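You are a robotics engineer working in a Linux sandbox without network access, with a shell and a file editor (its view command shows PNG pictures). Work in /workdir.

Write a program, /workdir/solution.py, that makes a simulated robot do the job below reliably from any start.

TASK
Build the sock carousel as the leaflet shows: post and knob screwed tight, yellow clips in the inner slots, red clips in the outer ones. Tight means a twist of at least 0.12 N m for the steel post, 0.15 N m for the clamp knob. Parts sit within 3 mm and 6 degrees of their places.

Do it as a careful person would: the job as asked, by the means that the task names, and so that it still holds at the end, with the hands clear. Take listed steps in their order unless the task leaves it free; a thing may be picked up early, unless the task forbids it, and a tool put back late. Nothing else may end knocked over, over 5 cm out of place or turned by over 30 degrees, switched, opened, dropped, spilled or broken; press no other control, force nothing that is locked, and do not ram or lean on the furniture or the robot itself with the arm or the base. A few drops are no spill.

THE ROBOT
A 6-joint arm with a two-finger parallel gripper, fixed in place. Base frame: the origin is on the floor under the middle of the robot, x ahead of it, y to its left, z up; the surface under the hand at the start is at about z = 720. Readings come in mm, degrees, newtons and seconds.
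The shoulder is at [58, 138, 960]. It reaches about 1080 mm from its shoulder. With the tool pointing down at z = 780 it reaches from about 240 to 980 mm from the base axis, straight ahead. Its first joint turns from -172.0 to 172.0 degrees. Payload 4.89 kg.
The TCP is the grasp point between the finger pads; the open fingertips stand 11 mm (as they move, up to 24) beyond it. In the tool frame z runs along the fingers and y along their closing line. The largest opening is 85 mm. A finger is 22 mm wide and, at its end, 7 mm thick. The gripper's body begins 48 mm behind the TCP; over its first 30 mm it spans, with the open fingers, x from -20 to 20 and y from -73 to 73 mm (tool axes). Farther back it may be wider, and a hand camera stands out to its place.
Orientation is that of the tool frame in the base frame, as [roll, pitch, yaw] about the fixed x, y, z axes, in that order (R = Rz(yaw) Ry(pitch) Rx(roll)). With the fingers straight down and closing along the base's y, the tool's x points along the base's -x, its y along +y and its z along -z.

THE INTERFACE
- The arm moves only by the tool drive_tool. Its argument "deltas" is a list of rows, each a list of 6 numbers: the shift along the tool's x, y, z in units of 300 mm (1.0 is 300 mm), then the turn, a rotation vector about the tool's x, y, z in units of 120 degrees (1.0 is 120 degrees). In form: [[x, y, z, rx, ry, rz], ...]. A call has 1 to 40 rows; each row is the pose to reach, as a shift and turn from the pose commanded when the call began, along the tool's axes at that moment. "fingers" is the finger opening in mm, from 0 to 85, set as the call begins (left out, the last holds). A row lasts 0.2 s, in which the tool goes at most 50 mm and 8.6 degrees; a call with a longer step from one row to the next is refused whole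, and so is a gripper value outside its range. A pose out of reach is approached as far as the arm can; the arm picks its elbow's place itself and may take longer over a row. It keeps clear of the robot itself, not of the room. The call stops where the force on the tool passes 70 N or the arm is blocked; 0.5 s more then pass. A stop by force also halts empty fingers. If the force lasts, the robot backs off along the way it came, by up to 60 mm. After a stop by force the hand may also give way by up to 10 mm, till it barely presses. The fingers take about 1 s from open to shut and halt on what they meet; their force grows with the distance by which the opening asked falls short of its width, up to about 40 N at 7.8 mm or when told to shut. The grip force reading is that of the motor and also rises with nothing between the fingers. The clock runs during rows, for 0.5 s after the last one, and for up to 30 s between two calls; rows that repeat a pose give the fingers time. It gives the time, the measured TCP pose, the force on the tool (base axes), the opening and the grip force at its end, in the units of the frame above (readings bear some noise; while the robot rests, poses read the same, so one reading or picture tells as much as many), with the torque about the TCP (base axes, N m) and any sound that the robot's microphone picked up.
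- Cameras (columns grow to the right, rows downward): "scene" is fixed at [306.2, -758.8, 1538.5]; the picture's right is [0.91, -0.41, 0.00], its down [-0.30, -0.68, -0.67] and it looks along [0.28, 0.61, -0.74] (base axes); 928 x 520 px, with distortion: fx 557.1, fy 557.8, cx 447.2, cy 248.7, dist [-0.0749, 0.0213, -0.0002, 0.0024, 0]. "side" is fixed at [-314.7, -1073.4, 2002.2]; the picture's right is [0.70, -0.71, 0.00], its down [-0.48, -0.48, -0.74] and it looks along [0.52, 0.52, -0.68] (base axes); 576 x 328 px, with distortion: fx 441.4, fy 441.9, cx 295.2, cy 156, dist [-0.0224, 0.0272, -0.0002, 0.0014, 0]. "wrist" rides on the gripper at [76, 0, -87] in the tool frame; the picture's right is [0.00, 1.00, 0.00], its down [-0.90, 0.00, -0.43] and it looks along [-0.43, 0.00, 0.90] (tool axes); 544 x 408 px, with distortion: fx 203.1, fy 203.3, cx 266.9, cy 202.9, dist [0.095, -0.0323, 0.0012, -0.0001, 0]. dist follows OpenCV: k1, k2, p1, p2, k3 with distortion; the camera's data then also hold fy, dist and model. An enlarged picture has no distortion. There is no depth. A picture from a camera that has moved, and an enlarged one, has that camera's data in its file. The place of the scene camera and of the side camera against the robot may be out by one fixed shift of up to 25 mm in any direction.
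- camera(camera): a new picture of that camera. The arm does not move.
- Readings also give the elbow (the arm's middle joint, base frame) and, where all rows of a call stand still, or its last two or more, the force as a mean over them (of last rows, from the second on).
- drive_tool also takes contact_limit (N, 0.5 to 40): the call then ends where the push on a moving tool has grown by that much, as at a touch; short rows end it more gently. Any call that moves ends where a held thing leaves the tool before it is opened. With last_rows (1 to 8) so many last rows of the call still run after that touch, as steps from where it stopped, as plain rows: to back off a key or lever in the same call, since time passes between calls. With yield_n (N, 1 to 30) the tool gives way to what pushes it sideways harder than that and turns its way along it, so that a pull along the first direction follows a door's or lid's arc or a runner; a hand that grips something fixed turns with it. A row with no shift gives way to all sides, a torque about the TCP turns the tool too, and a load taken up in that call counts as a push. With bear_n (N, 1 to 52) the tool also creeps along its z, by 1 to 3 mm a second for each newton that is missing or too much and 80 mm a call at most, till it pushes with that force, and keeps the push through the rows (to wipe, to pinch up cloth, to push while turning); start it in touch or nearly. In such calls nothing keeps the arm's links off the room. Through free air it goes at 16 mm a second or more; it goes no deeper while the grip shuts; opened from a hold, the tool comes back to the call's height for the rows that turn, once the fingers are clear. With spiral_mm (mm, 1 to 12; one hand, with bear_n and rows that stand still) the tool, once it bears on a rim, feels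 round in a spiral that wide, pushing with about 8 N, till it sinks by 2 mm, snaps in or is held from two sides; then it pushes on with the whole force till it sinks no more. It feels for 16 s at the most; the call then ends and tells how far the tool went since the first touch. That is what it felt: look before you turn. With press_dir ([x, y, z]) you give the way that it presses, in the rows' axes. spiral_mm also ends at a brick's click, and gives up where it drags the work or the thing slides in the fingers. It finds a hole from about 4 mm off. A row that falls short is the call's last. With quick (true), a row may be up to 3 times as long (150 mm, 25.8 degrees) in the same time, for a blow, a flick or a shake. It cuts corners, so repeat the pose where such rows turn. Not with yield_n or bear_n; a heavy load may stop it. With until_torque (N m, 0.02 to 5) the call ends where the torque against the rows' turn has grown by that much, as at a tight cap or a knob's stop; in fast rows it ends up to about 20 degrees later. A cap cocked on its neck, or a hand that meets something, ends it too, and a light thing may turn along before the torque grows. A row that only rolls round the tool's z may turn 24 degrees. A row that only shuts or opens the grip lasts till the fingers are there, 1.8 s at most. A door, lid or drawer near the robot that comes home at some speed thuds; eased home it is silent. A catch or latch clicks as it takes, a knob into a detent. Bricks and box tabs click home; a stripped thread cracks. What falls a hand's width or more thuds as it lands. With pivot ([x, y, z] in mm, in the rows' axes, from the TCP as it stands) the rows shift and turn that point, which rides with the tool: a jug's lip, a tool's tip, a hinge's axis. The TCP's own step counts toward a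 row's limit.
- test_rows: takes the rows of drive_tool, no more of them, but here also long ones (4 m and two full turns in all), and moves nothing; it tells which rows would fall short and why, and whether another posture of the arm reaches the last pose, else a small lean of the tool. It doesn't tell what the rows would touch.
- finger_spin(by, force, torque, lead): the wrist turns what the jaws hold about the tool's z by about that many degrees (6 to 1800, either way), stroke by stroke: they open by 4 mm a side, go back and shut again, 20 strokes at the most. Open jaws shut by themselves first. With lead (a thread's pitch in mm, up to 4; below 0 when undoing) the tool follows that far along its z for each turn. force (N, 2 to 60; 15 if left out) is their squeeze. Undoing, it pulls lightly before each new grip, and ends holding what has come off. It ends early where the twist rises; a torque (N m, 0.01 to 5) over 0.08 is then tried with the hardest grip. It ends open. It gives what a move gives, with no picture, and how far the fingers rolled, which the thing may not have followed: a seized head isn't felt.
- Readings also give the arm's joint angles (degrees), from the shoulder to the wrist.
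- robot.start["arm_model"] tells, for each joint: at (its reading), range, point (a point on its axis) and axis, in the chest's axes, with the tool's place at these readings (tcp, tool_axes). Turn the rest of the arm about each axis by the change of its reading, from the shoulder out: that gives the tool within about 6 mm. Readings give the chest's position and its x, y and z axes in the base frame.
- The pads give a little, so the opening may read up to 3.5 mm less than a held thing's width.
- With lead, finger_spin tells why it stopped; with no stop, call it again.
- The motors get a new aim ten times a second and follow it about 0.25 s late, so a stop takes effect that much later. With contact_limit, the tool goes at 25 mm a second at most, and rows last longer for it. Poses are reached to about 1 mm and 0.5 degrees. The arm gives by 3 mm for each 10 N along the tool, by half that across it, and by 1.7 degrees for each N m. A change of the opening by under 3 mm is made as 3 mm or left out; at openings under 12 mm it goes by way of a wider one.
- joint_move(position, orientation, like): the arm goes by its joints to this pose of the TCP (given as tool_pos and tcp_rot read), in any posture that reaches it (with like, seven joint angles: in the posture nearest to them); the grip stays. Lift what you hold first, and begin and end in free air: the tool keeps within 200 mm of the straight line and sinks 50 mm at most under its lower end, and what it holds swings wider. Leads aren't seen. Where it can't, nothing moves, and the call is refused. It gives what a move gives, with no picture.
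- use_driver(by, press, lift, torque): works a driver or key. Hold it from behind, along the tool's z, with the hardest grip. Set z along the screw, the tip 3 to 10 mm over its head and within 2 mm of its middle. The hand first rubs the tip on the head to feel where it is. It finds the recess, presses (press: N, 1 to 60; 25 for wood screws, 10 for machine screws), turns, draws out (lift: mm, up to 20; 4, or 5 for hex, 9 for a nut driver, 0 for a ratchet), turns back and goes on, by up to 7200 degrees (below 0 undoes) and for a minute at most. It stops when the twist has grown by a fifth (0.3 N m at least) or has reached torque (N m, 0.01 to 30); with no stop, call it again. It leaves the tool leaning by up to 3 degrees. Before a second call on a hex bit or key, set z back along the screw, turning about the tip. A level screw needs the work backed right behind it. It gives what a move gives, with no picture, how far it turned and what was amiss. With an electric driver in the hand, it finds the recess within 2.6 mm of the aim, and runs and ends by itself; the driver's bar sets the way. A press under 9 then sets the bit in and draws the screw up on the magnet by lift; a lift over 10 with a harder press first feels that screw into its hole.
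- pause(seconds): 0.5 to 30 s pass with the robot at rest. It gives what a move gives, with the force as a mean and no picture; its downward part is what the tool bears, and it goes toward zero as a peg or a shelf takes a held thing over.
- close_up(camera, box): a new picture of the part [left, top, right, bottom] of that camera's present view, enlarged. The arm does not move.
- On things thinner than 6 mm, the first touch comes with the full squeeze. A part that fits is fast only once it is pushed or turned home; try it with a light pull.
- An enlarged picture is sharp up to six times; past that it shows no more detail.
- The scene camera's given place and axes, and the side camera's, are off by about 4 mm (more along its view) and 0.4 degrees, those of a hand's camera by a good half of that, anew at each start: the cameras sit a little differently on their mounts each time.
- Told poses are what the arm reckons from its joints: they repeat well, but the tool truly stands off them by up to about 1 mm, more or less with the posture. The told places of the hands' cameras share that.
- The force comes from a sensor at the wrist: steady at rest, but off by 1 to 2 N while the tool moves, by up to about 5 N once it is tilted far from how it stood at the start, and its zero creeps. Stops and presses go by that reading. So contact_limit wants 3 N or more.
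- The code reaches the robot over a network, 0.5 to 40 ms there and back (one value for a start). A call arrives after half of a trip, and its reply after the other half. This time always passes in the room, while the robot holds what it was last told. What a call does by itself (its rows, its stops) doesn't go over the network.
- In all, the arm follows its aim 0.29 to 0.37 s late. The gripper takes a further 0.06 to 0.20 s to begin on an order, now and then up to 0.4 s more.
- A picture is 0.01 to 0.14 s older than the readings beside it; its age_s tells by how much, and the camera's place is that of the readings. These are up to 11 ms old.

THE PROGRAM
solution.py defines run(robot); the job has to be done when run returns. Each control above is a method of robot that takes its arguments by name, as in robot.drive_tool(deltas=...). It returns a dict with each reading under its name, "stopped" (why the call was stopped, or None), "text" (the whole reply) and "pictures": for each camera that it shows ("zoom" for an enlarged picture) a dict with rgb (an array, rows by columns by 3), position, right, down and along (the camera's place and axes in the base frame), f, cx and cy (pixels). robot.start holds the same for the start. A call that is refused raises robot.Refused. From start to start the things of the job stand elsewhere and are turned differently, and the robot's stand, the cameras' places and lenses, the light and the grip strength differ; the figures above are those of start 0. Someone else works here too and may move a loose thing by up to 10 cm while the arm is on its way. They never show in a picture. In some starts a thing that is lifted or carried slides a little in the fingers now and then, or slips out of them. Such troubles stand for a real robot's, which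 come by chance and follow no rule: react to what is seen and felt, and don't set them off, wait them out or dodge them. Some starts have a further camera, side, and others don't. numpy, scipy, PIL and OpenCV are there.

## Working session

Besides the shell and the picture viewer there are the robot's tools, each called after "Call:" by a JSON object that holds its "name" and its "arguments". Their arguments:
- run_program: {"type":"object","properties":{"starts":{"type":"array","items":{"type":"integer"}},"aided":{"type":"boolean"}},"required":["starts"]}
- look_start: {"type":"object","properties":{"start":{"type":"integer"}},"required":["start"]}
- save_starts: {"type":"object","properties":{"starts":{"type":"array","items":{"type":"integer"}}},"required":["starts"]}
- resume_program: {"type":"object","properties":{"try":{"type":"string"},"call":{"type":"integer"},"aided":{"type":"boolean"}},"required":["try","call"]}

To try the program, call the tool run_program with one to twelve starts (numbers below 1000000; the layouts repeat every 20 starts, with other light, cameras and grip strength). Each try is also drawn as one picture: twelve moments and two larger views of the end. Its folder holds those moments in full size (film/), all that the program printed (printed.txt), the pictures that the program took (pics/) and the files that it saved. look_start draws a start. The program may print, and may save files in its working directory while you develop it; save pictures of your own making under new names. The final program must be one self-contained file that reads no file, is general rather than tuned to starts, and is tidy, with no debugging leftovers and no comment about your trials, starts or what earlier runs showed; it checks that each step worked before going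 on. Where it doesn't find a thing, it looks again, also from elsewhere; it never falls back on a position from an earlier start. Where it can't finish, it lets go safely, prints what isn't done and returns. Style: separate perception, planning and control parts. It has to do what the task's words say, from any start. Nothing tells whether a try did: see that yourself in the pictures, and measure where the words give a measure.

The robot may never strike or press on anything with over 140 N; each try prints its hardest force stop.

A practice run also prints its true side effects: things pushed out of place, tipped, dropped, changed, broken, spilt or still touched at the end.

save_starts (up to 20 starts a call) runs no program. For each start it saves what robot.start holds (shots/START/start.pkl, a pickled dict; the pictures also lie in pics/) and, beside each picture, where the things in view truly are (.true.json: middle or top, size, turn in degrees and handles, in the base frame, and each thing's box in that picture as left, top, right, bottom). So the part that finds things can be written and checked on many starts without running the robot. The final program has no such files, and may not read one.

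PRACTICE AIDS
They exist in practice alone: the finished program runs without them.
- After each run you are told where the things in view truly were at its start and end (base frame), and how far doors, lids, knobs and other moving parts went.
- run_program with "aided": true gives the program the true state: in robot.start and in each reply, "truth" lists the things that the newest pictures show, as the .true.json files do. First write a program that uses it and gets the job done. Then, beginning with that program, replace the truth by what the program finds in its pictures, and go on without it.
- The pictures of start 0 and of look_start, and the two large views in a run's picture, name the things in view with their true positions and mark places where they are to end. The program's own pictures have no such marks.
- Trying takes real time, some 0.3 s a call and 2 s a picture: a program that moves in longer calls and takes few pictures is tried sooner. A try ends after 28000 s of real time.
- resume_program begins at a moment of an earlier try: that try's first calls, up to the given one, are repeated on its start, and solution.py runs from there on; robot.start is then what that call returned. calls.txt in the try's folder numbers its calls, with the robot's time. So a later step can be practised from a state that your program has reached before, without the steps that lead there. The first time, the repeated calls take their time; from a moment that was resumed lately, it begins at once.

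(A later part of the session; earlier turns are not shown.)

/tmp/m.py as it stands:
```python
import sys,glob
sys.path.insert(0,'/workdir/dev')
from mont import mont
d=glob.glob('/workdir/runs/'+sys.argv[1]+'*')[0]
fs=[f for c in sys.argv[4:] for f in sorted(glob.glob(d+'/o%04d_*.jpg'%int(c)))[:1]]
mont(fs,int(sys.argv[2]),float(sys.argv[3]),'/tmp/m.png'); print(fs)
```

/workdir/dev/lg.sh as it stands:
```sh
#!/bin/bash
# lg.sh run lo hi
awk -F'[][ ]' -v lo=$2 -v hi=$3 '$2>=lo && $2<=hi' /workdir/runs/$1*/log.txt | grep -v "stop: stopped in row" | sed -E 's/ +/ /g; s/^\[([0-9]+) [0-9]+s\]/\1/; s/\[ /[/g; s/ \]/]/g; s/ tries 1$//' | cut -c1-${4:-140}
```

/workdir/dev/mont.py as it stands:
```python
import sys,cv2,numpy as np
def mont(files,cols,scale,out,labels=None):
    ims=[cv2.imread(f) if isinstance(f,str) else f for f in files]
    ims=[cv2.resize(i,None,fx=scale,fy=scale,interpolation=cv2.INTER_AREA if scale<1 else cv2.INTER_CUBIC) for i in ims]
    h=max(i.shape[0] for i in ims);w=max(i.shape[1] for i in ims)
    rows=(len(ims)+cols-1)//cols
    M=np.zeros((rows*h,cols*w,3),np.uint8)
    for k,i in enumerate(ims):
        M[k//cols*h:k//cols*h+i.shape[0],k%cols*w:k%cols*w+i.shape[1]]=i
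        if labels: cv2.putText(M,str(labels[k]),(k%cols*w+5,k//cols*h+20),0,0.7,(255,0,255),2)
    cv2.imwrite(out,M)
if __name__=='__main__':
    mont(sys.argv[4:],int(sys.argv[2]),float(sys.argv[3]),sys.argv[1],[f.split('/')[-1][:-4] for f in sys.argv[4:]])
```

Call:
{"name": "run_program", "arguments": {"starts": [170,171,172,173,174,175,176,177,178,179,180,181]}}

```text
start 170: the program ran to its end; ended at 834 s after 440 calls; force stops 0; side effects: none; picture: runs/039_start170/film.png
truly, at the start (base frame, mm): carousel foot middle [750.0, -122.0, 738.0], turned 117.0 degrees; pocketed hub middle [587.0, -103.0, 736.0], turned 145.0 degrees; white carousel arm middle [509.0, 376.0, 726.0], turned -80.0 degrees; white carousel arm middle [630.0, 291.0, 736.0], turned 116.0 degrees; white carousel arm middle [794.0, 79.0, 726.0], turned -27.0 degrees; white carousel arm middle [584.0, 57.0, 726.0], turned 162.0 degrees; white carousel arm middle [881.0, 171.0, 726.0], turned -167.0 degrees; round hub cover middle [433.0, -215.0, 725.0], turned 136.0 degrees; yellow sock clip middle [457.0, -321.0, 764.0], turned -88.0 degrees; yellow sock clip middle [507.0, -319.0, 764.0], turned -88.0 degrees; yellow sock clip middle [557.0, -318.0, 764.0], turned -88.0 degrees; yellow sock clip middle [607.0, -316.0, 764.0], turned -88.0 degrees; yellow sock clip middle [657.0, -314.0, 764.0], turned -88.0 degrees; red sock clip middle [498.0, -385.0, 764.0], turned -89.0 degrees; red sock clip middle [548.0, -384.0, 764.0], turned -89.0 degrees; red sock clip middle [598.0, -383.0, 764.0], turned -89.0 degrees
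truly, at the end (base frame, mm): carousel foot middle [720.0, -74.0, 738.0], turned 117.0 degrees; pocketed hub middle [721.0, -74.0, 880.0], turned -179.0 degrees; white carousel arm middle [722.0, -163.0, 888.0], turned -89.0 degrees; white carousel arm middle [772.0, -2.0, 888.0], turned 55.0 degrees; white carousel arm middle [805.0, -100.0, 888.0], turned -17.0 degrees; white carousel arm middle [668.0, -3.0, 888.0], turned 127.0 degrees; white carousel arm middle [637.0, -103.0, 888.0], turned -161.0 degrees; round hub cover middle [721.0, -74.0, 911.0], turned 168.0 degrees; yellow sock clip middle [770.0, -5.0, 880.0], turned 55.0 degrees; yellow sock clip middle [722.0, -159.0, 880.0], turned -89.0 degrees; yellow sock clip middle [640.0, -102.0, 880.0], turned 19.0 degrees; yellow sock clip middle [670.0, -7.0, 880.0], turned -53.0 degrees; yellow sock clip middle [802.0, -99.0, 880.0], turned -17.0 degrees; red sock clip middle [854.0, -116.0, 880.0], turned -17.0 degrees; red sock clip middle [801.0, 40.0, 880.0], turned 55.0 degrees; red sock clip middle [723.0, -214.0, 880.0], turned -89.0 degrees
[38] Trying again, since the fingers did not get hold of the foot.
[440] The carousel is built.

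start 171: the program ran to its end; ended at 982 s after 522 calls; force stops 0; side effects: none; picture: runs/039_start171/film.png
truly, at the start (base frame, mm): carousel foot middle [889.0, -157.0, 738.0], turned -94.0 degrees; pocketed hub middle [612.0, -161.0, 736.0], turned 58.0 degrees; white carousel arm middle [616.0, 129.0, 740.0], turned 51.0 degrees; white carousel arm middle [729.0, 134.0, 742.0], turned -99.0 degrees; white carousel arm middle [963.0, 95.0, 729.0], turned -13.0 degrees; white carousel arm middle [733.0, -224.0, 726.0], turned 130.0 degrees; white carousel arm middle [660.0, -35.0, 726.0], turned 169.0 degrees; round hub cover middle [850.0, -311.0, 725.0], turned -165.0 degrees; yellow sock clip middle [670.0, -404.0, 764.0], turned -93.0 degrees; yellow sock clip middle [720.0, -407.0, 764.0], turned -93.0 degrees; yellow sock clip middle [770.0, -409.0, 764.0], turned -93.0 degrees; yellow sock clip middle [820.0, -411.0, 764.0], turned -93.0 degrees; yellow sock clip middle [870.0, -413.0, 764.0], turned -93.0 degrees; red sock clip middle [583.0, -486.0, 764.0], turned -89.0 degrees; red sock clip middle [633.0, -485.0, 764.0], turned -89.0 degrees; red sock clip middle [683.0, -485.0, 764.0], turned -89.0 degrees
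truly, at the end (base frame, mm): carousel foot middle [671.0, -122.0, 738.0], turned -109.0 degrees; pocketed hub middle [671.0, -122.0, 880.0], turned 22.0 degrees; white carousel arm middle [650.0, -208.0, 888.0], turned -104.0 degrees; white carousel arm middle [583.0, -129.0, 888.0], turned -176.0 degrees; white carousel arm middle [738.0, -65.0, 888.0], turned 41.0 degrees; white carousel arm middle [747.0, -169.0, 888.0], turned -32.0 degrees; white carousel arm middle [638.0, -40.0, 888.0], turned 112.0 degrees; round hub cover middle [671.0, -122.0, 911.0], turned -176.0 degrees; yellow sock clip middle [587.0, -129.0, 880.0], turned 4.0 degrees; yellow sock clip middle [744.0, -166.0, 880.0], turned -32.0 degrees; yellow sock clip middle [639.0, -44.0, 880.0], turned -69.0 degrees; yellow sock clip middle [652.0, -205.0, 880.0], turned -107.0 degrees; yellow sock clip middle [735.0, -67.0, 880.0], turned 41.0 degrees; red sock clip middle [777.0, -31.0, 880.0], turned 41.0 degrees; red sock clip middle [531.0, -132.0, 880.0], turned 4.0 degrees; red sock clip middle [790.0, -196.0, 880.0], turned -32.0 degrees
[53] Trying again, since the post is not seen in the fingers.
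[79] Trying again, since the post is not seen in the fingers.
[159] Trying again, since the hub has left the fingers.
[522] The carousel is built.

start 172: the program ran to its end; ended at 817 s after 420 calls; force stops 0; side effects: none; picture: runs/039_start172/film.png
truly, at the start (base frame, mm): carousel foot middle [664.0, -207.0, 738.0], turned 90.0 degrees; pocketed hub middle [584.0, 45.0, 736.0], turned -1.0 degrees; white carousel arm middle [811.0, 242.0, 726.0], turned 95.0 degrees; white carousel arm middle [570.0, 262.0, 742.0], turned -74.0 degrees; white carousel arm middle [752.0, -36.0, 726.0], turned 48.0 degrees; white carousel arm middle [659.0, 154.0, 738.0], turned -76.0 degrees; white carousel arm middle [725.0, 325.0, 734.0], turned 110.0 degrees; round hub cover middle [812.0, -330.0, 725.0], turned 115.0 degrees; yellow sock clip middle [526.0, -322.0, 764.0], turned -92.0 degrees; yellow sock clip middle [576.0, -324.0, 764.0], turned -92.0 degrees; yellow sock clip middle [626.0, -326.0, 764.0], turned -92.0 degrees; yellow sock clip middle [676.0, -328.0, 764.0], turned -92.0 degrees; yellow sock clip middle [726.0, -329.0, 764.0], turned -92.0 degrees; red sock clip middle [521.0, -392.0, 764.0], turned -90.0 degrees; red sock clip middle [571.0, -392.0, 764.0], turned -90.0 degrees; red sock clip middle [621.0, -392.0, 764.0], turned -90.0 degrees
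truly, at the end (base frame, mm): carousel foot middle [660.0, -62.0, 738.0], turned 90.0 degrees; pocketed hub middle [659.0, -62.0, 880.0], turned -49.0 degrees; white carousel arm middle [726.0, -4.0, 888.0], turned 41.0 degrees; white carousel arm middle [625.0, 20.0, 888.0], turned 113.0 degrees; white carousel arm middle [735.0, -108.0, 888.0], turned -31.0 degrees; white carousel arm middle [638.0, -147.0, 888.0], turned -104.0 degrees; white carousel arm middle [571.0, -69.0, 888.0], turned -175.0 degrees; round hub cover middle [660.0, -62.0, 911.0], turned 113.0 degrees; yellow sock clip middle [575.0, -69.0, 880.0], turned -176.0 degrees; yellow sock clip middle [640.0, -145.0, 880.0], turned -104.0 degrees; yellow sock clip middle [626.0, 17.0, 880.0], turned -68.0 degrees; yellow sock clip middle [724.0, -6.0, 880.0], turned 40.0 degrees; yellow sock clip middle [732.0, -106.0, 880.0], turned 149.0 degrees; red sock clip middle [626.0, -197.0, 880.0], turned -104.0 degrees; red sock clip middle [606.0, 69.0, 880.0], turned -67.0 degrees; red sock clip middle [520.0, -73.0, 880.0], turned 5.0 degrees
[420] The carousel is built.

start 173: the program ran to its end; ended at 784 s after 398 calls; force stops 0; side effects: none; picture: runs/039_start173/film.png
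truly, at the start (base frame, mm): carousel foot middle [683.0, -144.0, 738.0], turned 93.0 degrees; pocketed hub middle [821.0, -239.0, 736.0], turned 22.0 degrees; white carousel arm middle [562.0, 86.0, 726.0], turned -75.0 degrees; white carousel arm middle [634.0, 63.0, 726.0], turned 98.0 degrees; white carousel arm middle [789.0, 172.0, 742.0], turned -96.0 degrees; white carousel arm middle [971.0, 114.0, 729.0], turned -5.0 degrees; white carousel arm middle [937.0, 248.0, 730.0], turned 59.0 degrees; round hub cover middle [819.0, 20.0, 725.0], turned -164.0 degrees; yellow sock clip middle [683.0, -343.0, 764.0], turned -95.0 degrees; yellow sock clip middle [733.0, -347.0, 764.0], turned -95.0 degrees; yellow sock clip middle [783.0, -352.0, 764.0], turned -95.0 degrees; yellow sock clip middle [833.0, -356.0, 764.0], turned -95.0 degrees; yellow sock clip middle [883.0, -361.0, 764.0], turned -95.0 degrees; red sock clip middle [571.0, -443.0, 764.0], turned -89.0 degrees; red sock clip middle [621.0, -442.0, 764.0], turned -89.0 degrees; red sock clip middle [671.0, -442.0, 764.0], turned -89.0 degrees
truly, at the end (base frame, mm): carousel foot middle [683.0, -144.0, 738.0], turned 93.0 degrees; pocketed hub middle [682.0, -144.0, 880.0], turned 29.0 degrees; white carousel arm middle [742.0, -79.0, 887.0], turned 47.0 degrees; white carousel arm middle [763.0, -181.0, 887.0], turned -25.0 degrees; white carousel arm middle [672.0, -232.0, 887.0], turned -97.0 degrees; white carousel arm middle [639.0, -67.0, 887.0], turned 119.0 degrees; white carousel arm middle [596.0, -162.0, 887.0], turned -169.0 degrees; round hub cover middle [819.0, 20.0, 725.0], turned -164.0 degrees; yellow sock clip middle [683.0, -343.0, 764.0], turned -95.0 degrees; yellow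 sock clip middle [733.0, -347.0, 764.0], turned -95.0 degrees; yellow sock clip middle [783.0, -352.0, 764.0], turned -95.0 degrees; yellow sock clip middle [833.0, -356.0, 764.0], turned -95.0 degrees; yellow sock clip middle [883.0, -361.0, 764.0], turned -95.0 degrees; red sock clip middle [571.0, -443.0, 764.0], turned -89.0 degrees; red sock clip middle [621.0, -442.0, 764.0], turned -89.0 degrees; red sock clip middle [671.0, -442.0, 764.0], turned -89.0 degrees
[200] Trying again, since the cover is not where it was.
[228] Trying again, since the cover is not where it was.
[256] Trying again, since the cover is not where it was.
[291] Trying again, since the cover is not where it was.
[326] Trying again, since the cover is not where it was.
[361] Trying again, since the cover is not where it was.
[396] Trying again, since the cover is not where it was.
[398] Not done: fit the cover (1), fit the knob (1), screw the knob tight (1), fit the yellow clip (5), fit the red clip (5), check the carousel (1)

start 174: the program ran to its end; ended at 806 s after 400 calls; force stops 0; side effects: none; picture: runs/039_start174/film.png
truly, at the start (base frame, mm): carousel foot middle [814.0, -178.0, 738.0], turned 76.0 degrees; pocketed hub middle [635.0, -197.0, 736.0], turned -7.0 degrees; white carousel arm middle [460.0, 159.0, 726.0], turned -74.0 degrees; white carousel arm middle [600.0, 46.0, 726.0], turned 176.0 degrees; white carousel arm middle [789.0, 25.0, 726.0], turned -129.0 degrees; white carousel arm middle [601.0, 195.0, 737.0], turned -93.0 degrees; white carousel arm middle [784.0, 244.0, 726.0], turned 106.0 degrees; round hub cover middle [504.0, -531.0, 725.0], turned -46.0 degrees; yellow sock clip middle [530.0, -375.0, 764.0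], turned -90.0 degrees; yellow sock clip middle [580.0, -375.0, 764.0], turned -90.0 degrees; yellow sock clip middle [630.0, -375.0, 764.0], turned -90.0 degrees; yellow sock clip middle [680.0, -375.0, 764.0], turned -90.0 degrees; yellow sock clip middle [730.0, -375.0, 764.0], turned -90.0 degrees; red sock clip middle [530.0, -450.0, 764.0], turned -90.0 degrees; red sock clip middle [580.0, -450.0, 764.0], turned -90.0 degrees; red sock clip middle [630.0, -450.0, 764.0], turned -90.0 degrees
truly, at the end (base frame, mm): carousel foot middle [765.0, -151.0, 738.0], turned 78.0 degrees; pocketed hub middle [766.0, -151.0, 880.0], turned 30.0 degrees; white carousel arm middle [722.0, -74.0, 888.0], turned 120.0 degrees; white carousel arm middle [679.0, -170.0, 888.0], turned -168.0 degrees; white carousel arm middle [846.0, -187.0, 888.0], turned -24.0 degrees; white carousel arm middle [825.0, -86.0, 888.0], turned 48.0 degrees; white carousel arm middle [756.0, -239.0, 888.0], turned -97.0 degrees; round hub cover middle [766.0, -151.0, 911.0], turned -8.0 degrees; yellow sock clip middle [756.0, -235.0, 880.0], turned -97.0 degrees; yellow sock clip middle [822.0, -89.0, 880.0], turned 48.0 degrees; yellow sock clip middle [683.0, -169.0, 880.0], turned 12.0 degrees; yellow sock clip middle [724.0, -78.0, 880.0], turned -60.0 degrees; yellow sock clip middle [843.0, -187.0, 880.0], turned 156.0 degrees; red sock clip middle [893.0, -209.0, 880.0], turned -25.0 degrees; red sock clip middle [860.0, -48.0, 880.0], turned 47.0 degrees; red sock clip middle [750.0, -291.0, 880.0], turned -96.0 degrees
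[400] The carousel is built.

start 175: the program ran to its end; ended at 883 s after 456 calls; force stops 0; side effects: none; picture: runs/039_start175/film.png
truly, at the start (base frame, mm): carousel foot middle [849.0, -219.0, 738.0], turned 90.0 degrees; pocketed hub middle [784.0, 21.0, 736.0], turned 56.0 degrees; white carousel arm middle [477.0, 100.0, 726.0], turned -75.0 degrees; white carousel arm middle [806.0, 207.0, 743.0], turned -169.0 degrees; white carousel arm middle [615.0, -4.0, 726.0], turned 82.0 degrees; white carousel arm middle [789.0, -90.0, 726.0], turned -161.0 degrees; white carousel arm middle [535.0, 275.0, 730.0], turned 105.0 degrees; round hub cover middle [694.0, -248.0, 725.0], turned -162.0 degrees; yellow sock clip middle [545.0, -347.0, 764.0], turned -86.0 degrees; yellow sock clip middle [595.0, -343.0, 764.0], turned -86.0 degrees; yellow sock clip middle [644.0, -340.0, 764.0], turned -86.0 degrees; yellow sock clip middle [694.0, -336.0, 764.0], turned -86.0 degrees; yellow sock clip middle [744.0, -332.0, 764.0], turned -86.0 degrees; red sock clip middle [486.0, -439.0, 764.0], turned -87.0 degrees; red sock clip middle [536.0, -436.0, 764.0], turned -87.0 degrees; red sock clip middle [585.0, -433.0, 764.0], turned -87.0 degrees
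truly, at the end (base frame, mm): carousel foot middle [795.0, -194.0, 738.0], turned 90.0 degrees; pocketed hub middle [795.0, -194.0, 880.0], turned 29.0 degrees; white carousel arm middle [786.0, -282.0, 888.0], turned -96.0 degrees; white carousel arm middle [708.0, -212.0, 888.0], turned -168.0 degrees; white carousel arm middle [855.0, -129.0, 888.0], turned 47.0 degrees; white carousel arm middle [875.0, -231.0, 888.0], turned -25.0 degrees; white carousel arm middle [752.0, -117.0, 888.0], turned 119.0 degrees; round hub cover middle [795.0, -194.0, 911.0], turned -79.0 degrees; yellow sock clip middle [873.0, -230.0, 880.0], turned -26.0 degrees; yellow sock clip middle [755.0, -120.0, 880.0], turned -61.0 degrees; yellow sock clip middle [711.0, -212.0, 880.0], turned 12.0 degrees; yellow sock clip middle [786.0, -279.0, 880.0], turned -95.0 degrees; yellow sock clip middle [853.0, -132.0, 880.0], turned -133.0 degrees; red sock clip middle [922.0, -253.0, 880.0], turned -25.0 degrees; red sock clip middle [889.0, -91.0, 880.0], turned 47.0 degrees; red sock clip middle [781.0, -333.0, 880.0], turned -96.0 degrees
[456] The carousel is built.

start 176: the program ran to its end; ended at 936 s after 495 calls; force stops 0; side effects: none; picture: runs/039_start176/film.png
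truly, at the start (base frame, mm): carousel foot middle [609.0, -51.0, 738.0], turned -5.0 degrees; pocketed hub middle [436.0, -5.0, 736.0], turned -147.0 degrees; white carousel arm middle [365.0, 236.0, 726.0], turned 88.0 degrees; white carousel arm middle [743.0, 229.0, 728.0], turned 1.0 degrees; white carousel arm middle [509.0, 190.0, 743.0], turned -69.0 degrees; white carousel arm middle [598.0, 203.0, 742.0], turned 73.0 degrees; white carousel arm middle [664.0, 72.0, 726.0], turned -178.0 degrees; round hub cover middle [715.0, -177.0, 725.0], turned -4.0 degrees; yellow sock clip middle [447.0, -303.0, 764.0], turned -88.0 degrees; yellow sock clip middle [497.0, -301.0, 764.0], turned -88.0 degrees; yellow sock clip middle [547.0, -299.0, 764.0], turned -88.0 degrees; yellow sock clip middle [597.0, -297.0, 764.0], turned -88.0 degrees; yellow sock clip middle [647.0, -295.0, 764.0], turned -88.0 degrees; red sock clip middle [373.0, -450.0, 764.0], turned -90.0 degrees; red sock clip middle [423.0, -451.0, 764.0], turned -90.0 degrees; red sock clip middle [473.0, -451.0, 764.0], turned -90.0 degrees
truly, at the end (base frame, mm): carousel foot middle [609.0, -51.0, 738.0], turned -5.0 degrees; pocketed hub middle [609.0, -50.0, 880.0], turned 179.0 degrees; white carousel arm middle [662.0, 20.0, 888.0], turned 53.0 degrees; white carousel arm middle [558.0, 22.0, 888.0], turned 125.0 degrees; white carousel arm middle [607.0, -139.0, 888.0], turned -91.0 degrees; white carousel arm middle [692.0, -80.0, 888.0], turned -19.0 degrees; white carousel arm middle [524.0, -76.0, 888.0], turned -163.0 degrees; round hub cover middle [609.0, -51.0, 911.0], turned 1.0 degrees; yellow sock clip middle [606.0, -135.0, 880.0], turned -91.0 degrees; yellow sock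 clip middle [659.0, 17.0, 880.0], turned 53.0 degrees; yellow sock clip middle [528.0, -75.0, 880.0], turned 17.0 degrees; yellow sock clip middle [688.0, -78.0, 880.0], turned 161.0 degrees; yellow sock clip middle [561.0, 19.0, 880.0], turned 125.0 degrees; red sock clip middle [605.0, -191.0, 880.0], turned -91.0 degrees; red sock clip middle [693.0, 61.0, 880.0], turned 52.0 degrees; red sock clip middle [475.0, -91.0, 880.0], turned 17.0 degrees
[192] SOUND heard: thud
[193] Trying again, since the arm has left the fingers.
[495] The carousel is built.

start 177: the program ran to its end; ended at 767 s after 401 calls; force stops 0; side effects: none; picture: runs/039_start177/film.png
truly, at the start (base frame, mm): carousel foot middle [726.0, -104.0, 738.0], turned -177.0 degrees; pocketed hub middle [550.0, 63.0, 736.0], turned 63.0 degrees; white carousel arm middle [799.0, 68.0, 726.0], turned -49.0 degrees; white carousel arm middle [564.0, 271.0, 742.0], turned -92.0 degrees; white carousel arm middle [489.0, 257.0, 742.0], turned -88.0 degrees; white carousel arm middle [634.0, 314.0, 742.0], turned 106.0 degrees; white carousel arm middle [829.0, 286.0, 726.0], turned -149.0 degrees; round hub cover middle [757.0, -224.0, 725.0], turned 176.0 degrees; yellow sock clip middle [512.0, -323.0, 764.0], turned -91.0 degrees; yellow sock clip middle [562.0, -324.0, 764.0], turned -91.0 degrees; yellow sock clip middle [612.0, -325.0, 764.0], turned -91.0 degrees; yellow sock clip middle [662.0, -326.0, 764.0], turned -91.0 degrees; yellow sock clip middle [712.0, -328.0, 764.0], turned -91.0 degrees; red sock clip middle [573.0, -394.0, 764.0], turned -90.0 degrees; red sock clip middle [623.0, -393.0, 764.0], turned -90.0 degrees; red sock clip middle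 [673.0, -393.0, 764.0], turned -90.0 degrees
truly, at the end (base frame, mm): carousel foot middle [688.0, -4.0, 738.0], turned 177.0 degrees; pocketed hub middle [688.0, -4.0, 880.0], turned 37.0 degrees; white carousel arm middle [773.0, -30.0, 888.0], turned -17.0 degrees; white carousel arm middle [689.0, -92.0, 888.0], turned -89.0 degrees; white carousel arm middle [636.0, 67.0, 888.0], turned 127.0 degrees; white carousel arm middle [739.0, 68.0, 888.0], turned 55.0 degrees; white carousel arm middle [604.0, -32.0, 888.0], turned -161.0 degrees; round hub cover middle [688.0, -3.0, 911.0], turned 160.0 degrees; yellow sock clip middle [689.0, -89.0, 880.0], turned -89.0 degrees; yellow sock clip middle [737.0, 66.0, 880.0], turned 55.0 degrees; yellow sock clip middle [638.0, 64.0, 880.0], turned -53.0 degrees; yellow sock clip middle [770.0, -29.0, 880.0], turned -17.0 degrees; yellow sock clip middle [608.0, -31.0, 880.0], turned 19.0 degrees; red sock clip middle [690.0, -144.0, 880.0], turned -89.0 degrees; red sock clip middle [605.0, 109.0, 880.0], turned -53.0 degrees; red sock clip middle [821.0, -45.0, 880.0], turned -18.0 degrees
[401] The carousel is built.

start 178: the program ran to its end; ended at 791 s after 414 calls; force stops 0; side effects: none; picture: runs/039_start178/film.png
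truly, at the start (base frame, mm): carousel foot middle [854.0, -86.0, 738.0], turned -102.0 degrees; pocketed hub middle [673.0, -75.0, 736.0], turned -149.0 degrees; white carousel arm middle [547.0, 131.0, 726.0], turned -88.0 degrees; white carousel arm middle [640.0, 194.0, 743.0], turned 135.0 degrees; white carousel arm middle [992.0, 226.0, 726.0], turned 138.0 degrees; white carousel arm middle [770.0, 235.0, 737.0], turned 64.0 degrees; white carousel arm middle [979.0, 60.0, 726.0], turned 178.0 degrees; round hub cover middle [709.0, -219.0, 725.0], turned 31.0 degrees; yellow sock clip middle [690.0, -385.0, 764.0], turned -83.0 degrees; yellow sock clip middle [740.0, -379.0, 764.0], turned -83.0 degrees; yellow sock clip middle [790.0, -373.0, 764.0], turned -83.0 degrees; yellow sock clip middle [839.0, -367.0, 764.0], turned -83.0 degrees; yellow sock clip middle [889.0, -361.0, 764.0], turned -83.0 degrees; red sock clip middle [630.0, -450.0, 764.0], turned -90.0 degrees; red sock clip middle [680.0, -450.0, 764.0], turned -90.0 degrees; red sock clip middle [730.0, -450.0, 764.0], turned -90.0 degrees
truly, at the end (base frame, mm): carousel foot middle [780.0, 1.0, 738.0], turned -102.0 degrees; pocketed hub middle [780.0, 2.0, 880.0], turned -174.0 degrees; white carousel arm middle [824.0, 79.0, 888.0], turned 60.0 degrees; white carousel arm middle [867.0, -16.0, 888.0], turned -12.0 degrees; white carousel arm middle [721.0, 67.0, 888.0], turned 132.0 degrees; white carousel arm middle [790.0, -86.0, 888.0], turned -84.0 degrees; white carousel arm middle [700.0, -35.0, 888.0], turned -156.0 degrees; round hub cover middle [780.0, 1.0, 911.0], turned 51.0 degrees; yellow sock clip middle [790.0, -83.0, 880.0], turned -85.0 degrees; yellow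 sock clip middle [823.0, 76.0, 880.0], turned 61.0 degrees; yellow sock clip middle [724.0, 64.0, 880.0], turned -48.0 degrees; yellow sock clip middle [865.0, -16.0, 880.0], turned -12.0 degrees; yellow sock clip middle [703.0, -34.0, 880.0], turned 24.0 degrees; red sock clip middle [917.0, -27.0, 880.0], turned -12.0 degrees; red sock clip middle [851.0, 124.0, 880.0], turned 60.0 degrees; red sock clip middle [795.0, -138.0, 880.0], turned -83.0 degrees
[414] The carousel is built.

start 179: the program ran to its end; ended at 883 s after 451 calls; force stops 0; side effects: none; picture: runs/039_start179/film.png
truly, at the start (base frame, mm): carousel foot middle [703.0, -36.0, 738.0], turned -8.0 degrees; pocketed hub middle [535.0, -24.0, 736.0], turned -113.0 degrees; white carousel arm middle [492.0, 142.0, 741.0], turned 45.0 degrees; white carousel arm middle [769.0, 123.0, 726.0], turned -8.0 degrees; white carousel arm middle [582.0, 210.0, 742.0], turned 69.0 degrees; white carousel arm middle [652.0, 244.0, 742.0], turned -91.0 degrees; white carousel arm middle [801.0, 322.0, 726.0], turned 106.0 degrees; round hub cover middle [536.0, -244.0, 725.0], turned 96.0 degrees; yellow sock clip middle [661.0, -252.0, 764.0], turned -68.0 degrees; yellow sock clip middle [707.0, -234.0, 764.0], turned -68.0 degrees; yellow sock clip middle [754.0, -215.0, 764.0], turned -68.0 degrees; yellow sock clip middle [800.0, -197.0, 764.0], turned -68.0 degrees; yellow sock clip middle [847.0, -178.0, 764.0], turned -68.0 degrees; red sock clip middle [572.0, -331.0, 764.0], turned -97.0 degrees; red sock clip middle [621.0, -337.0, 764.0], turned -97.0 degrees; red sock clip middle [671.0, -343.0, 764.0], turned -97.0 degrees
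truly, at the end (base frame, mm): carousel foot middle [703.0, -36.0, 738.0], turned -8.0 degrees; pocketed hub middle [702.0, -36.0, 880.0], turned -104.0 degrees; white carousel arm middle [620.0, -69.0, 888.0], turned -158.0 degrees; white carousel arm middle [788.0, -57.0, 888.0], turned -14.0 degrees; white carousel arm middle [708.0, -124.0, 888.0], turned -87.0 degrees; white carousel arm middle [748.0, 40.0, 888.0], turned 59.0 degrees; white carousel arm middle [646.0, 32.0, 888.0], turned 130.0 degrees; round hub cover middle [702.0, -36.0, 911.0], turned 126.0 degrees; yellow sock clip middle [747.0, 37.0, 880.0], turned 59.0 degrees; yellow sock clip middle [623.0, -67.0, 880.0], turned -158.0 degrees; yellow sock clip middle [786.0, -57.0, 880.0], turned 167.0 degrees; yellow sock clip middle [648.0, 30.0, 880.0], turned -50.0 degrees; yellow sock clip middle [707.0, -121.0, 880.0], turned -87.0 degrees; red sock clip middle [711.0, -176.0, 880.0], turned -87.0 degrees; red sock clip middle [613.0, 72.0, 880.0], turned -50.0 degrees; red sock clip middle [839.0, -70.0, 880.0], turned -14.0 degrees
[118] Trying again, since the arm has left the fingers.
[451] The carousel is built.

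start 180: the program ran to its end; ended at 801 s after 403 calls; force stops 0; side effects: none; picture: runs/039_start180/film.png
truly, at the start (base frame, mm): carousel foot middle [673.0, -218.0, 738.0], turned -30.0 degrees; pocketed hub middle [440.0, -103.0, 736.0], turned -111.0 degrees; white carousel arm middle [385.0, 173.0, 726.0], turned 72.0 degrees; white carousel arm middle [480.0, 234.0, 739.0], turned -69.0 degrees; white carousel arm middle [740.0, 28.0, 726.0], turned 95.0 degrees; white carousel arm middle [615.0, 39.0, 726.0], turned 17.0 degrees; white carousel arm middle [586.0, 303.0, 730.0], turned 108.0 degrees; round hub cover middle [421.0, 18.0, 725.0], turned 33.0 degrees; yellow sock clip middle [464.0, -382.0, 764.0], turned -90.0 degrees; yellow sock clip middle [514.0, -382.0, 764.0], turned -90.0 degrees; yellow sock clip middle [564.0, -382.0, 764.0], turned -90.0 degrees; yellow sock clip middle [614.0, -381.0, 764.0], turned -90.0 degrees; yellow sock clip middle [664.0, -381.0, 764.0], turned -90.0 degrees; red sock clip middle [409.0, -457.0, 764.0], turned -91.0 degrees; red sock clip middle [459.0, -459.0, 764.0], turned -91.0 degrees; red sock clip middle [509.0, -460.0, 764.0], turned -91.0 degrees
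truly, at the end (base frame, mm): carousel foot middle [646.0, -102.0, 738.0], turned -30.0 degrees; pocketed hub middle [646.0, -102.0, 880.0], turned -116.0 degrees; white carousel arm middle [559.0, -118.0, 888.0], turned -169.0 degrees; white carousel arm middle [634.0, -189.0, 888.0], turned -98.0 degrees; white carousel arm middle [726.0, -139.0, 888.0], turned -25.0 degrees; white carousel arm middle [705.0, -36.0, 888.0], turned 48.0 degrees; white carousel arm middle [603.0, -24.0, 888.0], turned 119.0 degrees; round hub cover middle [646.0, -103.0, 911.0], turned 46.0 degrees; yellow sock clip middle [634.0, -186.0, 880.0], turned -98.0 degrees; yellow sock clip middle [704.0, -39.0, 880.0], turned 48.0 degrees; yellow sock clip middle [723.0, -138.0, 880.0], turned -25.0 degrees; yellow sock clip middle [605.0, -28.0, 880.0], turned -61.0 degrees; yellow sock clip middle [563.0, -118.0, 880.0], turned 11.0 degrees; red sock clip middle [626.0, -240.0, 880.0], turned -98.0 degrees; red sock clip middle [740.0, 2.0, 880.0], turned 49.0 degrees; red sock clip middle [578.0, 20.0, 880.0], turned -61.0 degrees
[403] The carousel is built.

start 181: the program ran to its end; ended at 906 s after 484 calls; force stops 0; side effects: none; picture: runs/039_start181/film.png
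truly, at the start (base frame, mm): carousel foot middle [861.0, -129.0, 738.0], turned -79.0 degrees; pocketed hub middle [701.0, -95.0, 736.0], turned 54.0 degrees; white carousel arm middle [628.0, 334.0, 730.0], turned 80.0 degrees; white carousel arm middle [674.0, 174.0, 743.0], turned -118.0 degrees; white carousel arm middle [797.0, 20.0, 726.0], turned -177.0 degrees; white carousel arm middle [770.0, 186.0, 742.0], turned -108.0 degrees; white carousel arm middle [1021.0, 114.0, 726.0], turned -156.0 degrees; round hub cover middle [606.0, -310.0, 725.0], turned 54.0 degrees; yellow sock clip middle [691.0, -274.0, 764.0], turned -98.0 degrees; yellow sock clip middle [741.0, -281.0, 764.0], turned -98.0 degrees; yellow sock clip middle [790.0, -288.0, 764.0], turned -98.0 degrees; yellow sock clip middle [840.0, -295.0, 764.0], turned -98.0 degrees; yellow sock clip middle [889.0, -302.0, 764.0], turned -98.0 degrees; red sock clip middle [598.0, -429.0, 764.0], turned -81.0 degrees; red sock clip middle [647.0, -422.0, 764.0], turned -81.0 degrees; red sock clip middle [697.0, -414.0, 764.0], turned -81.0 degrees
truly, at the end (base frame, mm): carousel foot middle [766.0, -31.0, 738.0], turned -79.0 degrees; pocketed hub middle [766.0, -31.0, 880.0], turned 32.0 degrees; white carousel arm middle [680.0, -53.0, 888.0], turned -166.0 degrees; white carousel arm middle [822.0, 37.0, 888.0], turned 50.0 degrees; white carousel arm middle [719.0, 44.0, 888.0], turned 122.0 degrees; white carousel arm middle [848.0, -64.0, 888.0], turned -22.0 degrees; white carousel arm middle [760.0, -119.0, 888.0], turned -94.0 degrees; round hub cover middle [766.0, -31.0, 911.0], turned 79.0 degrees; yellow sock clip middle [683.0, -52.0, 880.0], turned -166.0 degrees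; yellow sock clip middle [760.0, -116.0, 880.0], turned -94.0 degrees; yellow sock clip middle [845.0, -63.0, 880.0], turned -22.0 degrees; yellow sock clip middle [821.0, 35.0, 880.0], turned 50.0 degrees; yellow sock clip middle [721.0, 42.0, 880.0], turned 122.0 degrees; red sock clip middle [895.0, -84.0, 880.0], turned -22.0 degrees; red sock clip middle [856.0, 76.0, 880.0], turned 50.0 degrees; red sock clip middle [756.0, -170.0, 880.0], turned -92.0 degrees
[38] Trying again, since the fingers did not get hold of the foot.
[253] Trying again, since the knob is not seen in the fingers.
[484] The carousel is built.
```

```bash
cd /workdir && dev/lg.sh 039_start173 190 262 170; python /tmp/m.py 039_start173 3 0.9 198 200 226 228 254 256 >/dev/null; echo; dev/lg.sh 039_start171 30 110 150; echo; dev/lg.sh 039_start170 28 70 150; echo; dev/lg.sh 039_start181 28 70 150;  dev/lg.sh 039_start181 243 285 150
```

```text
191 move err [0.23 0.13 2.32] F [0.6 0.4 0.4] gap 24.1
193 held arm sup 0.94 n181 shift [-0.3 -0.8 -0.4] turn [-0.1 0.2 0.1]
196 fitted arm sup 0.98 n266 shift [-1. -0.9 -4.1] turn [0.2 -3. 0.1]
196 STEP fit the cover
196 route cover [818.2 18.9 718.4] yaw -1.4 tilt 0.0 cost 5.1 at [4. 7. 23.] lean 8/8 j6 116/0 open 70 1.3s
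198 loose cover sup 0.76 n234 shift [0.2 0.6 0.3] turn [0.1 -0.1 0.] tries 2
200 anyhow cover sup 0.50 n463 shift [-0.6 -0.6 2.6] turn [5.7 -6.8 2.6] tries 4
200 Trying again, since the cover is not where it was.
224 find_turn True 0.1
224 stock True {'yellow clip': 5, 'red clip': 5, 'knob': 1, 'cover': 1} 6.3s level 719.0
224 new cover [818.3 18.9 718.2] yaw -1.6 tilt 0.0
224 route cover [818.3 18.9 718.2] yaw -1.6 tilt 0.0 cost 5.2 at [4. 7. 23.] lean 8/8 j6 116/0 open 70 1.3s
226 loose cover sup 0.76 n233 shift [0. 0.6 0.5] turn [0.1 -0.1 0.] tries 2
228 anyhow cover sup 0.50 n464 shift [-0.5 -0.8 2.4] turn [5.5 -6.6 -2.5] tries 4
228 Trying again, since the cover is not where it was.
252 find_turn True 0.0
252 stock True {'yellow clip': 5, 'red clip': 5, 'knob': 1, 'cover': 1} 6.6s level 719.0
252 new cover [818.2 19. 718.6] yaw -3.1 tilt 0.0
252 route cover [818.2 19. 718.6] yaw -3.1 tilt 0.0 cost 5.1 at [4. 7. 23.] lean 8/8 j6 117/0 open 70 1.3s
254 loose cover sup 0.75 n233 shift [0.2 0.7 0.3] turn [0.1 -0.1 0.] tries 2
256 anyhow cover sup 0.53 n463 shift [-0.6 -1.1 2.] turn [5.3 -6.5 -4.3] tries 4
256 Trying again, since the cover is not where it was.
258 move err [0.39 0.2 0.28] F [-0.3 0.6 -0.2] gap 70.5

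32 stock False {'post': 1, 'hub': 1, 'arm': 5, 'cover': 1, 'knob': 1, 'yellow clip': 4, 'red clip': 5} 12.3s level 720.0
32 stock True {'post': 1, 'hub': 1, 'arm': 5, 'cover': 1, 'knob': 1, 'yellow clip': 5, 'red clip': 5} 9.7s level 720.0
32 new yellow clip [875. -412.9 789.6] yaw -101.2 tilt 10.9
32 STEP fit the post
32 CARRY [892.64 -155.65 720.03] -> [825. -60. 720.] over 0 foot
34 fitted foot sup 0.98 n169 shift [-0.3 -0.1 -0.] turn [-0. -0. -0.]
35 move err [0.36 -1.03 -0.2] F [0.1 0.1 0.3] gap 22.4
38 move err [0.54 0.33 5.] F [-0.2 -0.2 -16.] gap 7.5
39 move err [0.3 -0.8 10.1] F [-0.9 0.4 -13.9] gap 7.5
43 carried to [826.03 -59.95 720.03]
43 route post [928.5 -612.1 725.7] yaw -0.0 tilt 0.1 cost 14.3 at [-15. 4. 115.] lean 45/45 j6 155/53 open 36 0.1s
45 loose post's top sup 0.95 n133 shift [-6.3 -3.9 -1.7] turn [-0.2 -0.5 -0.]
45 route post [923.5 -616.4 724.] yaw -0.0 tilt 0.5 cost 14.1 at [-11. 3. 111.] lean 46/45 j6 155/54 open 36 0.0s
47 loose post's top sup 0.94 n138 shift [0.1 -0. -0.] turn [0. 0. 0.]
48 move err [0.41 0.37 -0.11] F [1.1 1.5 -1.] gap 35.9
49 GRIPFORCE 41.6
51 held post sup 0.37 n255 shift [-0.8 -1.4 -3.4] turn [0.2 1.3 -0.1] tries 55
51 WAIT shifted [0.46 -55. 15.] lean 45
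53 held post sup 0.30 n325 shift [-1. -0.1 1.2] turn [-0.6 0.3 0.3] tries 55
53 Trying again, since the post is not seen in the fingers.
77 again hub [615.1 -159. 718.9] yaw 4.2 tilt 0.2 sup 0.08 n214
77 stock True {'arm': 5, 'cover': 1, 'knob': 1, 'yellow clip': 5, 'red clip': 5, 'hub': 1} 8.2s level 720.0
77 new hub [602.1 -110.1 719.3] yaw 3.4 tilt 0.0
77 WAIT shifted [0.46 -55. 15.] lean 45
79 held post sup 0.24 n341 shift [-1.1 -1.2 5.2] turn [0.6 0.8 0.9] tries 55
79 Trying again, since the post is not seen in the fingers.
81 held post sup 0.25 n280 shift [-1.2 -0.6 2.4] turn [0.8 1.5 0.5] tries 55
83 move err [-0.23 -0.27 1.21] F [-1.6 0. 1.1] gap 21.6
110 stock True {'arm': 5, 'cover': 1, 'knob': 1, 'yellow clip': 5, 'red clip': 5, 'hub': 1, 'post': 1} 5.5s level 720.0
110 route post [657.5 338.4 718.6] yaw 149.9 tilt 0.2 cost 0.0 at [0. 0. 162.] lean 0/0 j6 3/0 open 22 0.0s

32 stock True {'post': 1, 'hub': 1, 'arm': 5, 'cover': 1, 'knob': 1, 'yellow clip': 5, 'red clip': 5} 13.5s level 719.7
32 STEP fit the post
32 CARRY [749.42 -125.51 718.74] -> [720. -90. 719.73] over 0 foot
34 fitted foot sup 0.98 n169 shift [0.5 1.8 1.7] turn [-0. -0. 0.]
35 move err [-0.18 -1.03 0.19] F [0.4 -0.3 0.6] gap 21.6
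38 Trying again, since the fingers did not get hold of the foot.
62 stock True {'post': 1, 'hub': 1, 'arm': 5, 'cover': 1, 'knob': 1, 'yellow clip': 5, 'red clip': 5} 5.7s level 719.7
62 CARRY [779.71 -64.04 718.74] -> [720. -75. 719.73] over 0 foot
64 fitted foot sup 0.98 n169 shift [-0.4 0.3 2.] turn [-0.1 -0. -0.]
65 move err [-0.13 0.23 -0.01] F [-0.6 0. 2.3] gap 21.6
68 move err [0.33 0.17 5.] F [0.4 0.2 -15.3] gap 7.2
69 move err [0.5 0.3 10.1] F [-0.1 -0.5 -14.8] gap 7.2

32 stock True {'post': 1, 'hub': 1, 'arm': 5, 'cover': 1, 'knob': 1, 'yellow clip': 5, 'red clip': 5} 13.1s level 719.6
32 STEP fit the post
32 CARRY [863.12 -128.94 719.07] -> [780. -180. 719.61] over 0 foot
34 fitted foot sup 0.98 n170 shift [-0.9 -0.5 1.5] turn [-0.1 -0.1 -0.]
35 move err [0.19 -0.6 0.56] F [0.3 0.2 0.2] gap 21.5
38 Trying again, since the fingers did not get hold of the foot.
62 stock True {'post': 1, 'hub': 1, 'arm': 5, 'cover': 1, 'knob': 1, 'yellow clip': 5, 'red clip': 5} 5.8s level 719.6
62 route post [891.4 -424. 725.2] yaw 0.0 tilt 0.1 cost 2.5 at [-3. 2. 162.] lean 15/15 j6 -5/0 open 22 0.1s
64 loose post's top sup 0.92 n147 shift [-0.8 1. 0.6] turn [-0.2 -0.1 -0.]
65 move err [-0.36 -0.34 -0.04] F [-0.1 0.2 0.3] gap 22.6
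66 GRIPFORCE 25.7
68 held post sup 0.89 n156 shift [-0.4 0.4 0.1] turn [0.1 0. 0.]
70 held post sup 0.84 n103 shift [0. -0.3 -0.2] turn [-0.1 -0.1 -0.]
70 fitted foot sup 0.98 n123 shift [-0.5 -0. 0.7] turn [-0. -0. -0.]
244 loose knob sup 0.83 n170 shift [-1.1 1.1 -0.4] turn [2.2 -3.1 1.9] tries 3
246 anyhow knob sup 0.92 n333 shift [0.7 0.4 -0.9] turn [1.3 -2.1 0.1] tries 22
248 move err [-0.14 0.13 0.5] F [0.7 -0.7 0.2] gap 47.4
251 held knob sup 0.52 n151 shift [2.3 0.7 -2.2] turn [1.1 -1.6 -0.] tries 37
253 held knob sup 0.45 n81 shift [-0.5 0.2 -0.] turn [1.3 -0.1 -2.4] tries 37
253 Trying again, since the knob is not seen in the fingers.
277 find_turn True 0.0
277 stock True {'yellow clip': 5, 'red clip': 5} 5.9s level 719.6
279 held knob sup 0.61 n83 shift [0.6 0. -0.] turn [0.9 -1.2 -2.] tries 37
279 fitted cover sup 0.92 n151 shift [-2.6 2.5 0.3] turn [-0.1 -0.1 -0.]
281 move err [1.19 -0.96 13.2] F [1.6 -0.7 1.] gap 31.1
283 SPIRAL [0.6 -0.3 -3.9] [-6.6 0.1 6.5] time_s: 520.6 tool_pos: [792.0, -139.1, 955.8] tcp_rot: [-178.4, 27.9, 163.8] ft_force: [-6.6, 0.1, 6.5] mea
```

View /tmp/m.png

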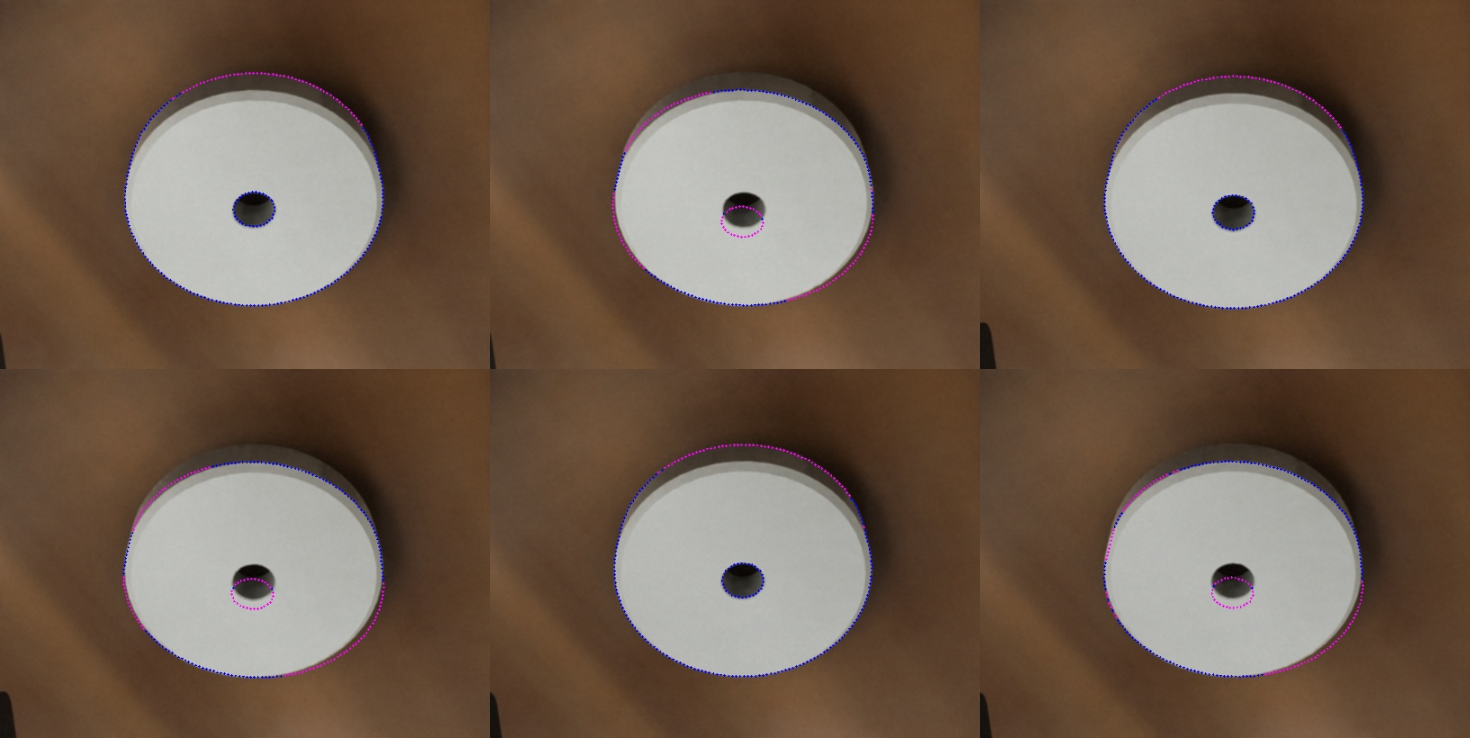

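```bash
cd /workdir && python /tmp/m.py 039_start171 3 0.9 47 51 53 >/dev/null; cp /tmp/m.png /tmp/m1.png;  python /tmp/m.py 039_start181 3 0.9 246 251 253 >/dev/null; python -c "
import cv2,numpy as np
a=cv2.imread('/tmp/m1.png');b=cv2.imread('/tmp/m.png'); cv2.imwrite('/tmp/m.png',np.vstack([a,b]))"
```

```text
(no output)
```

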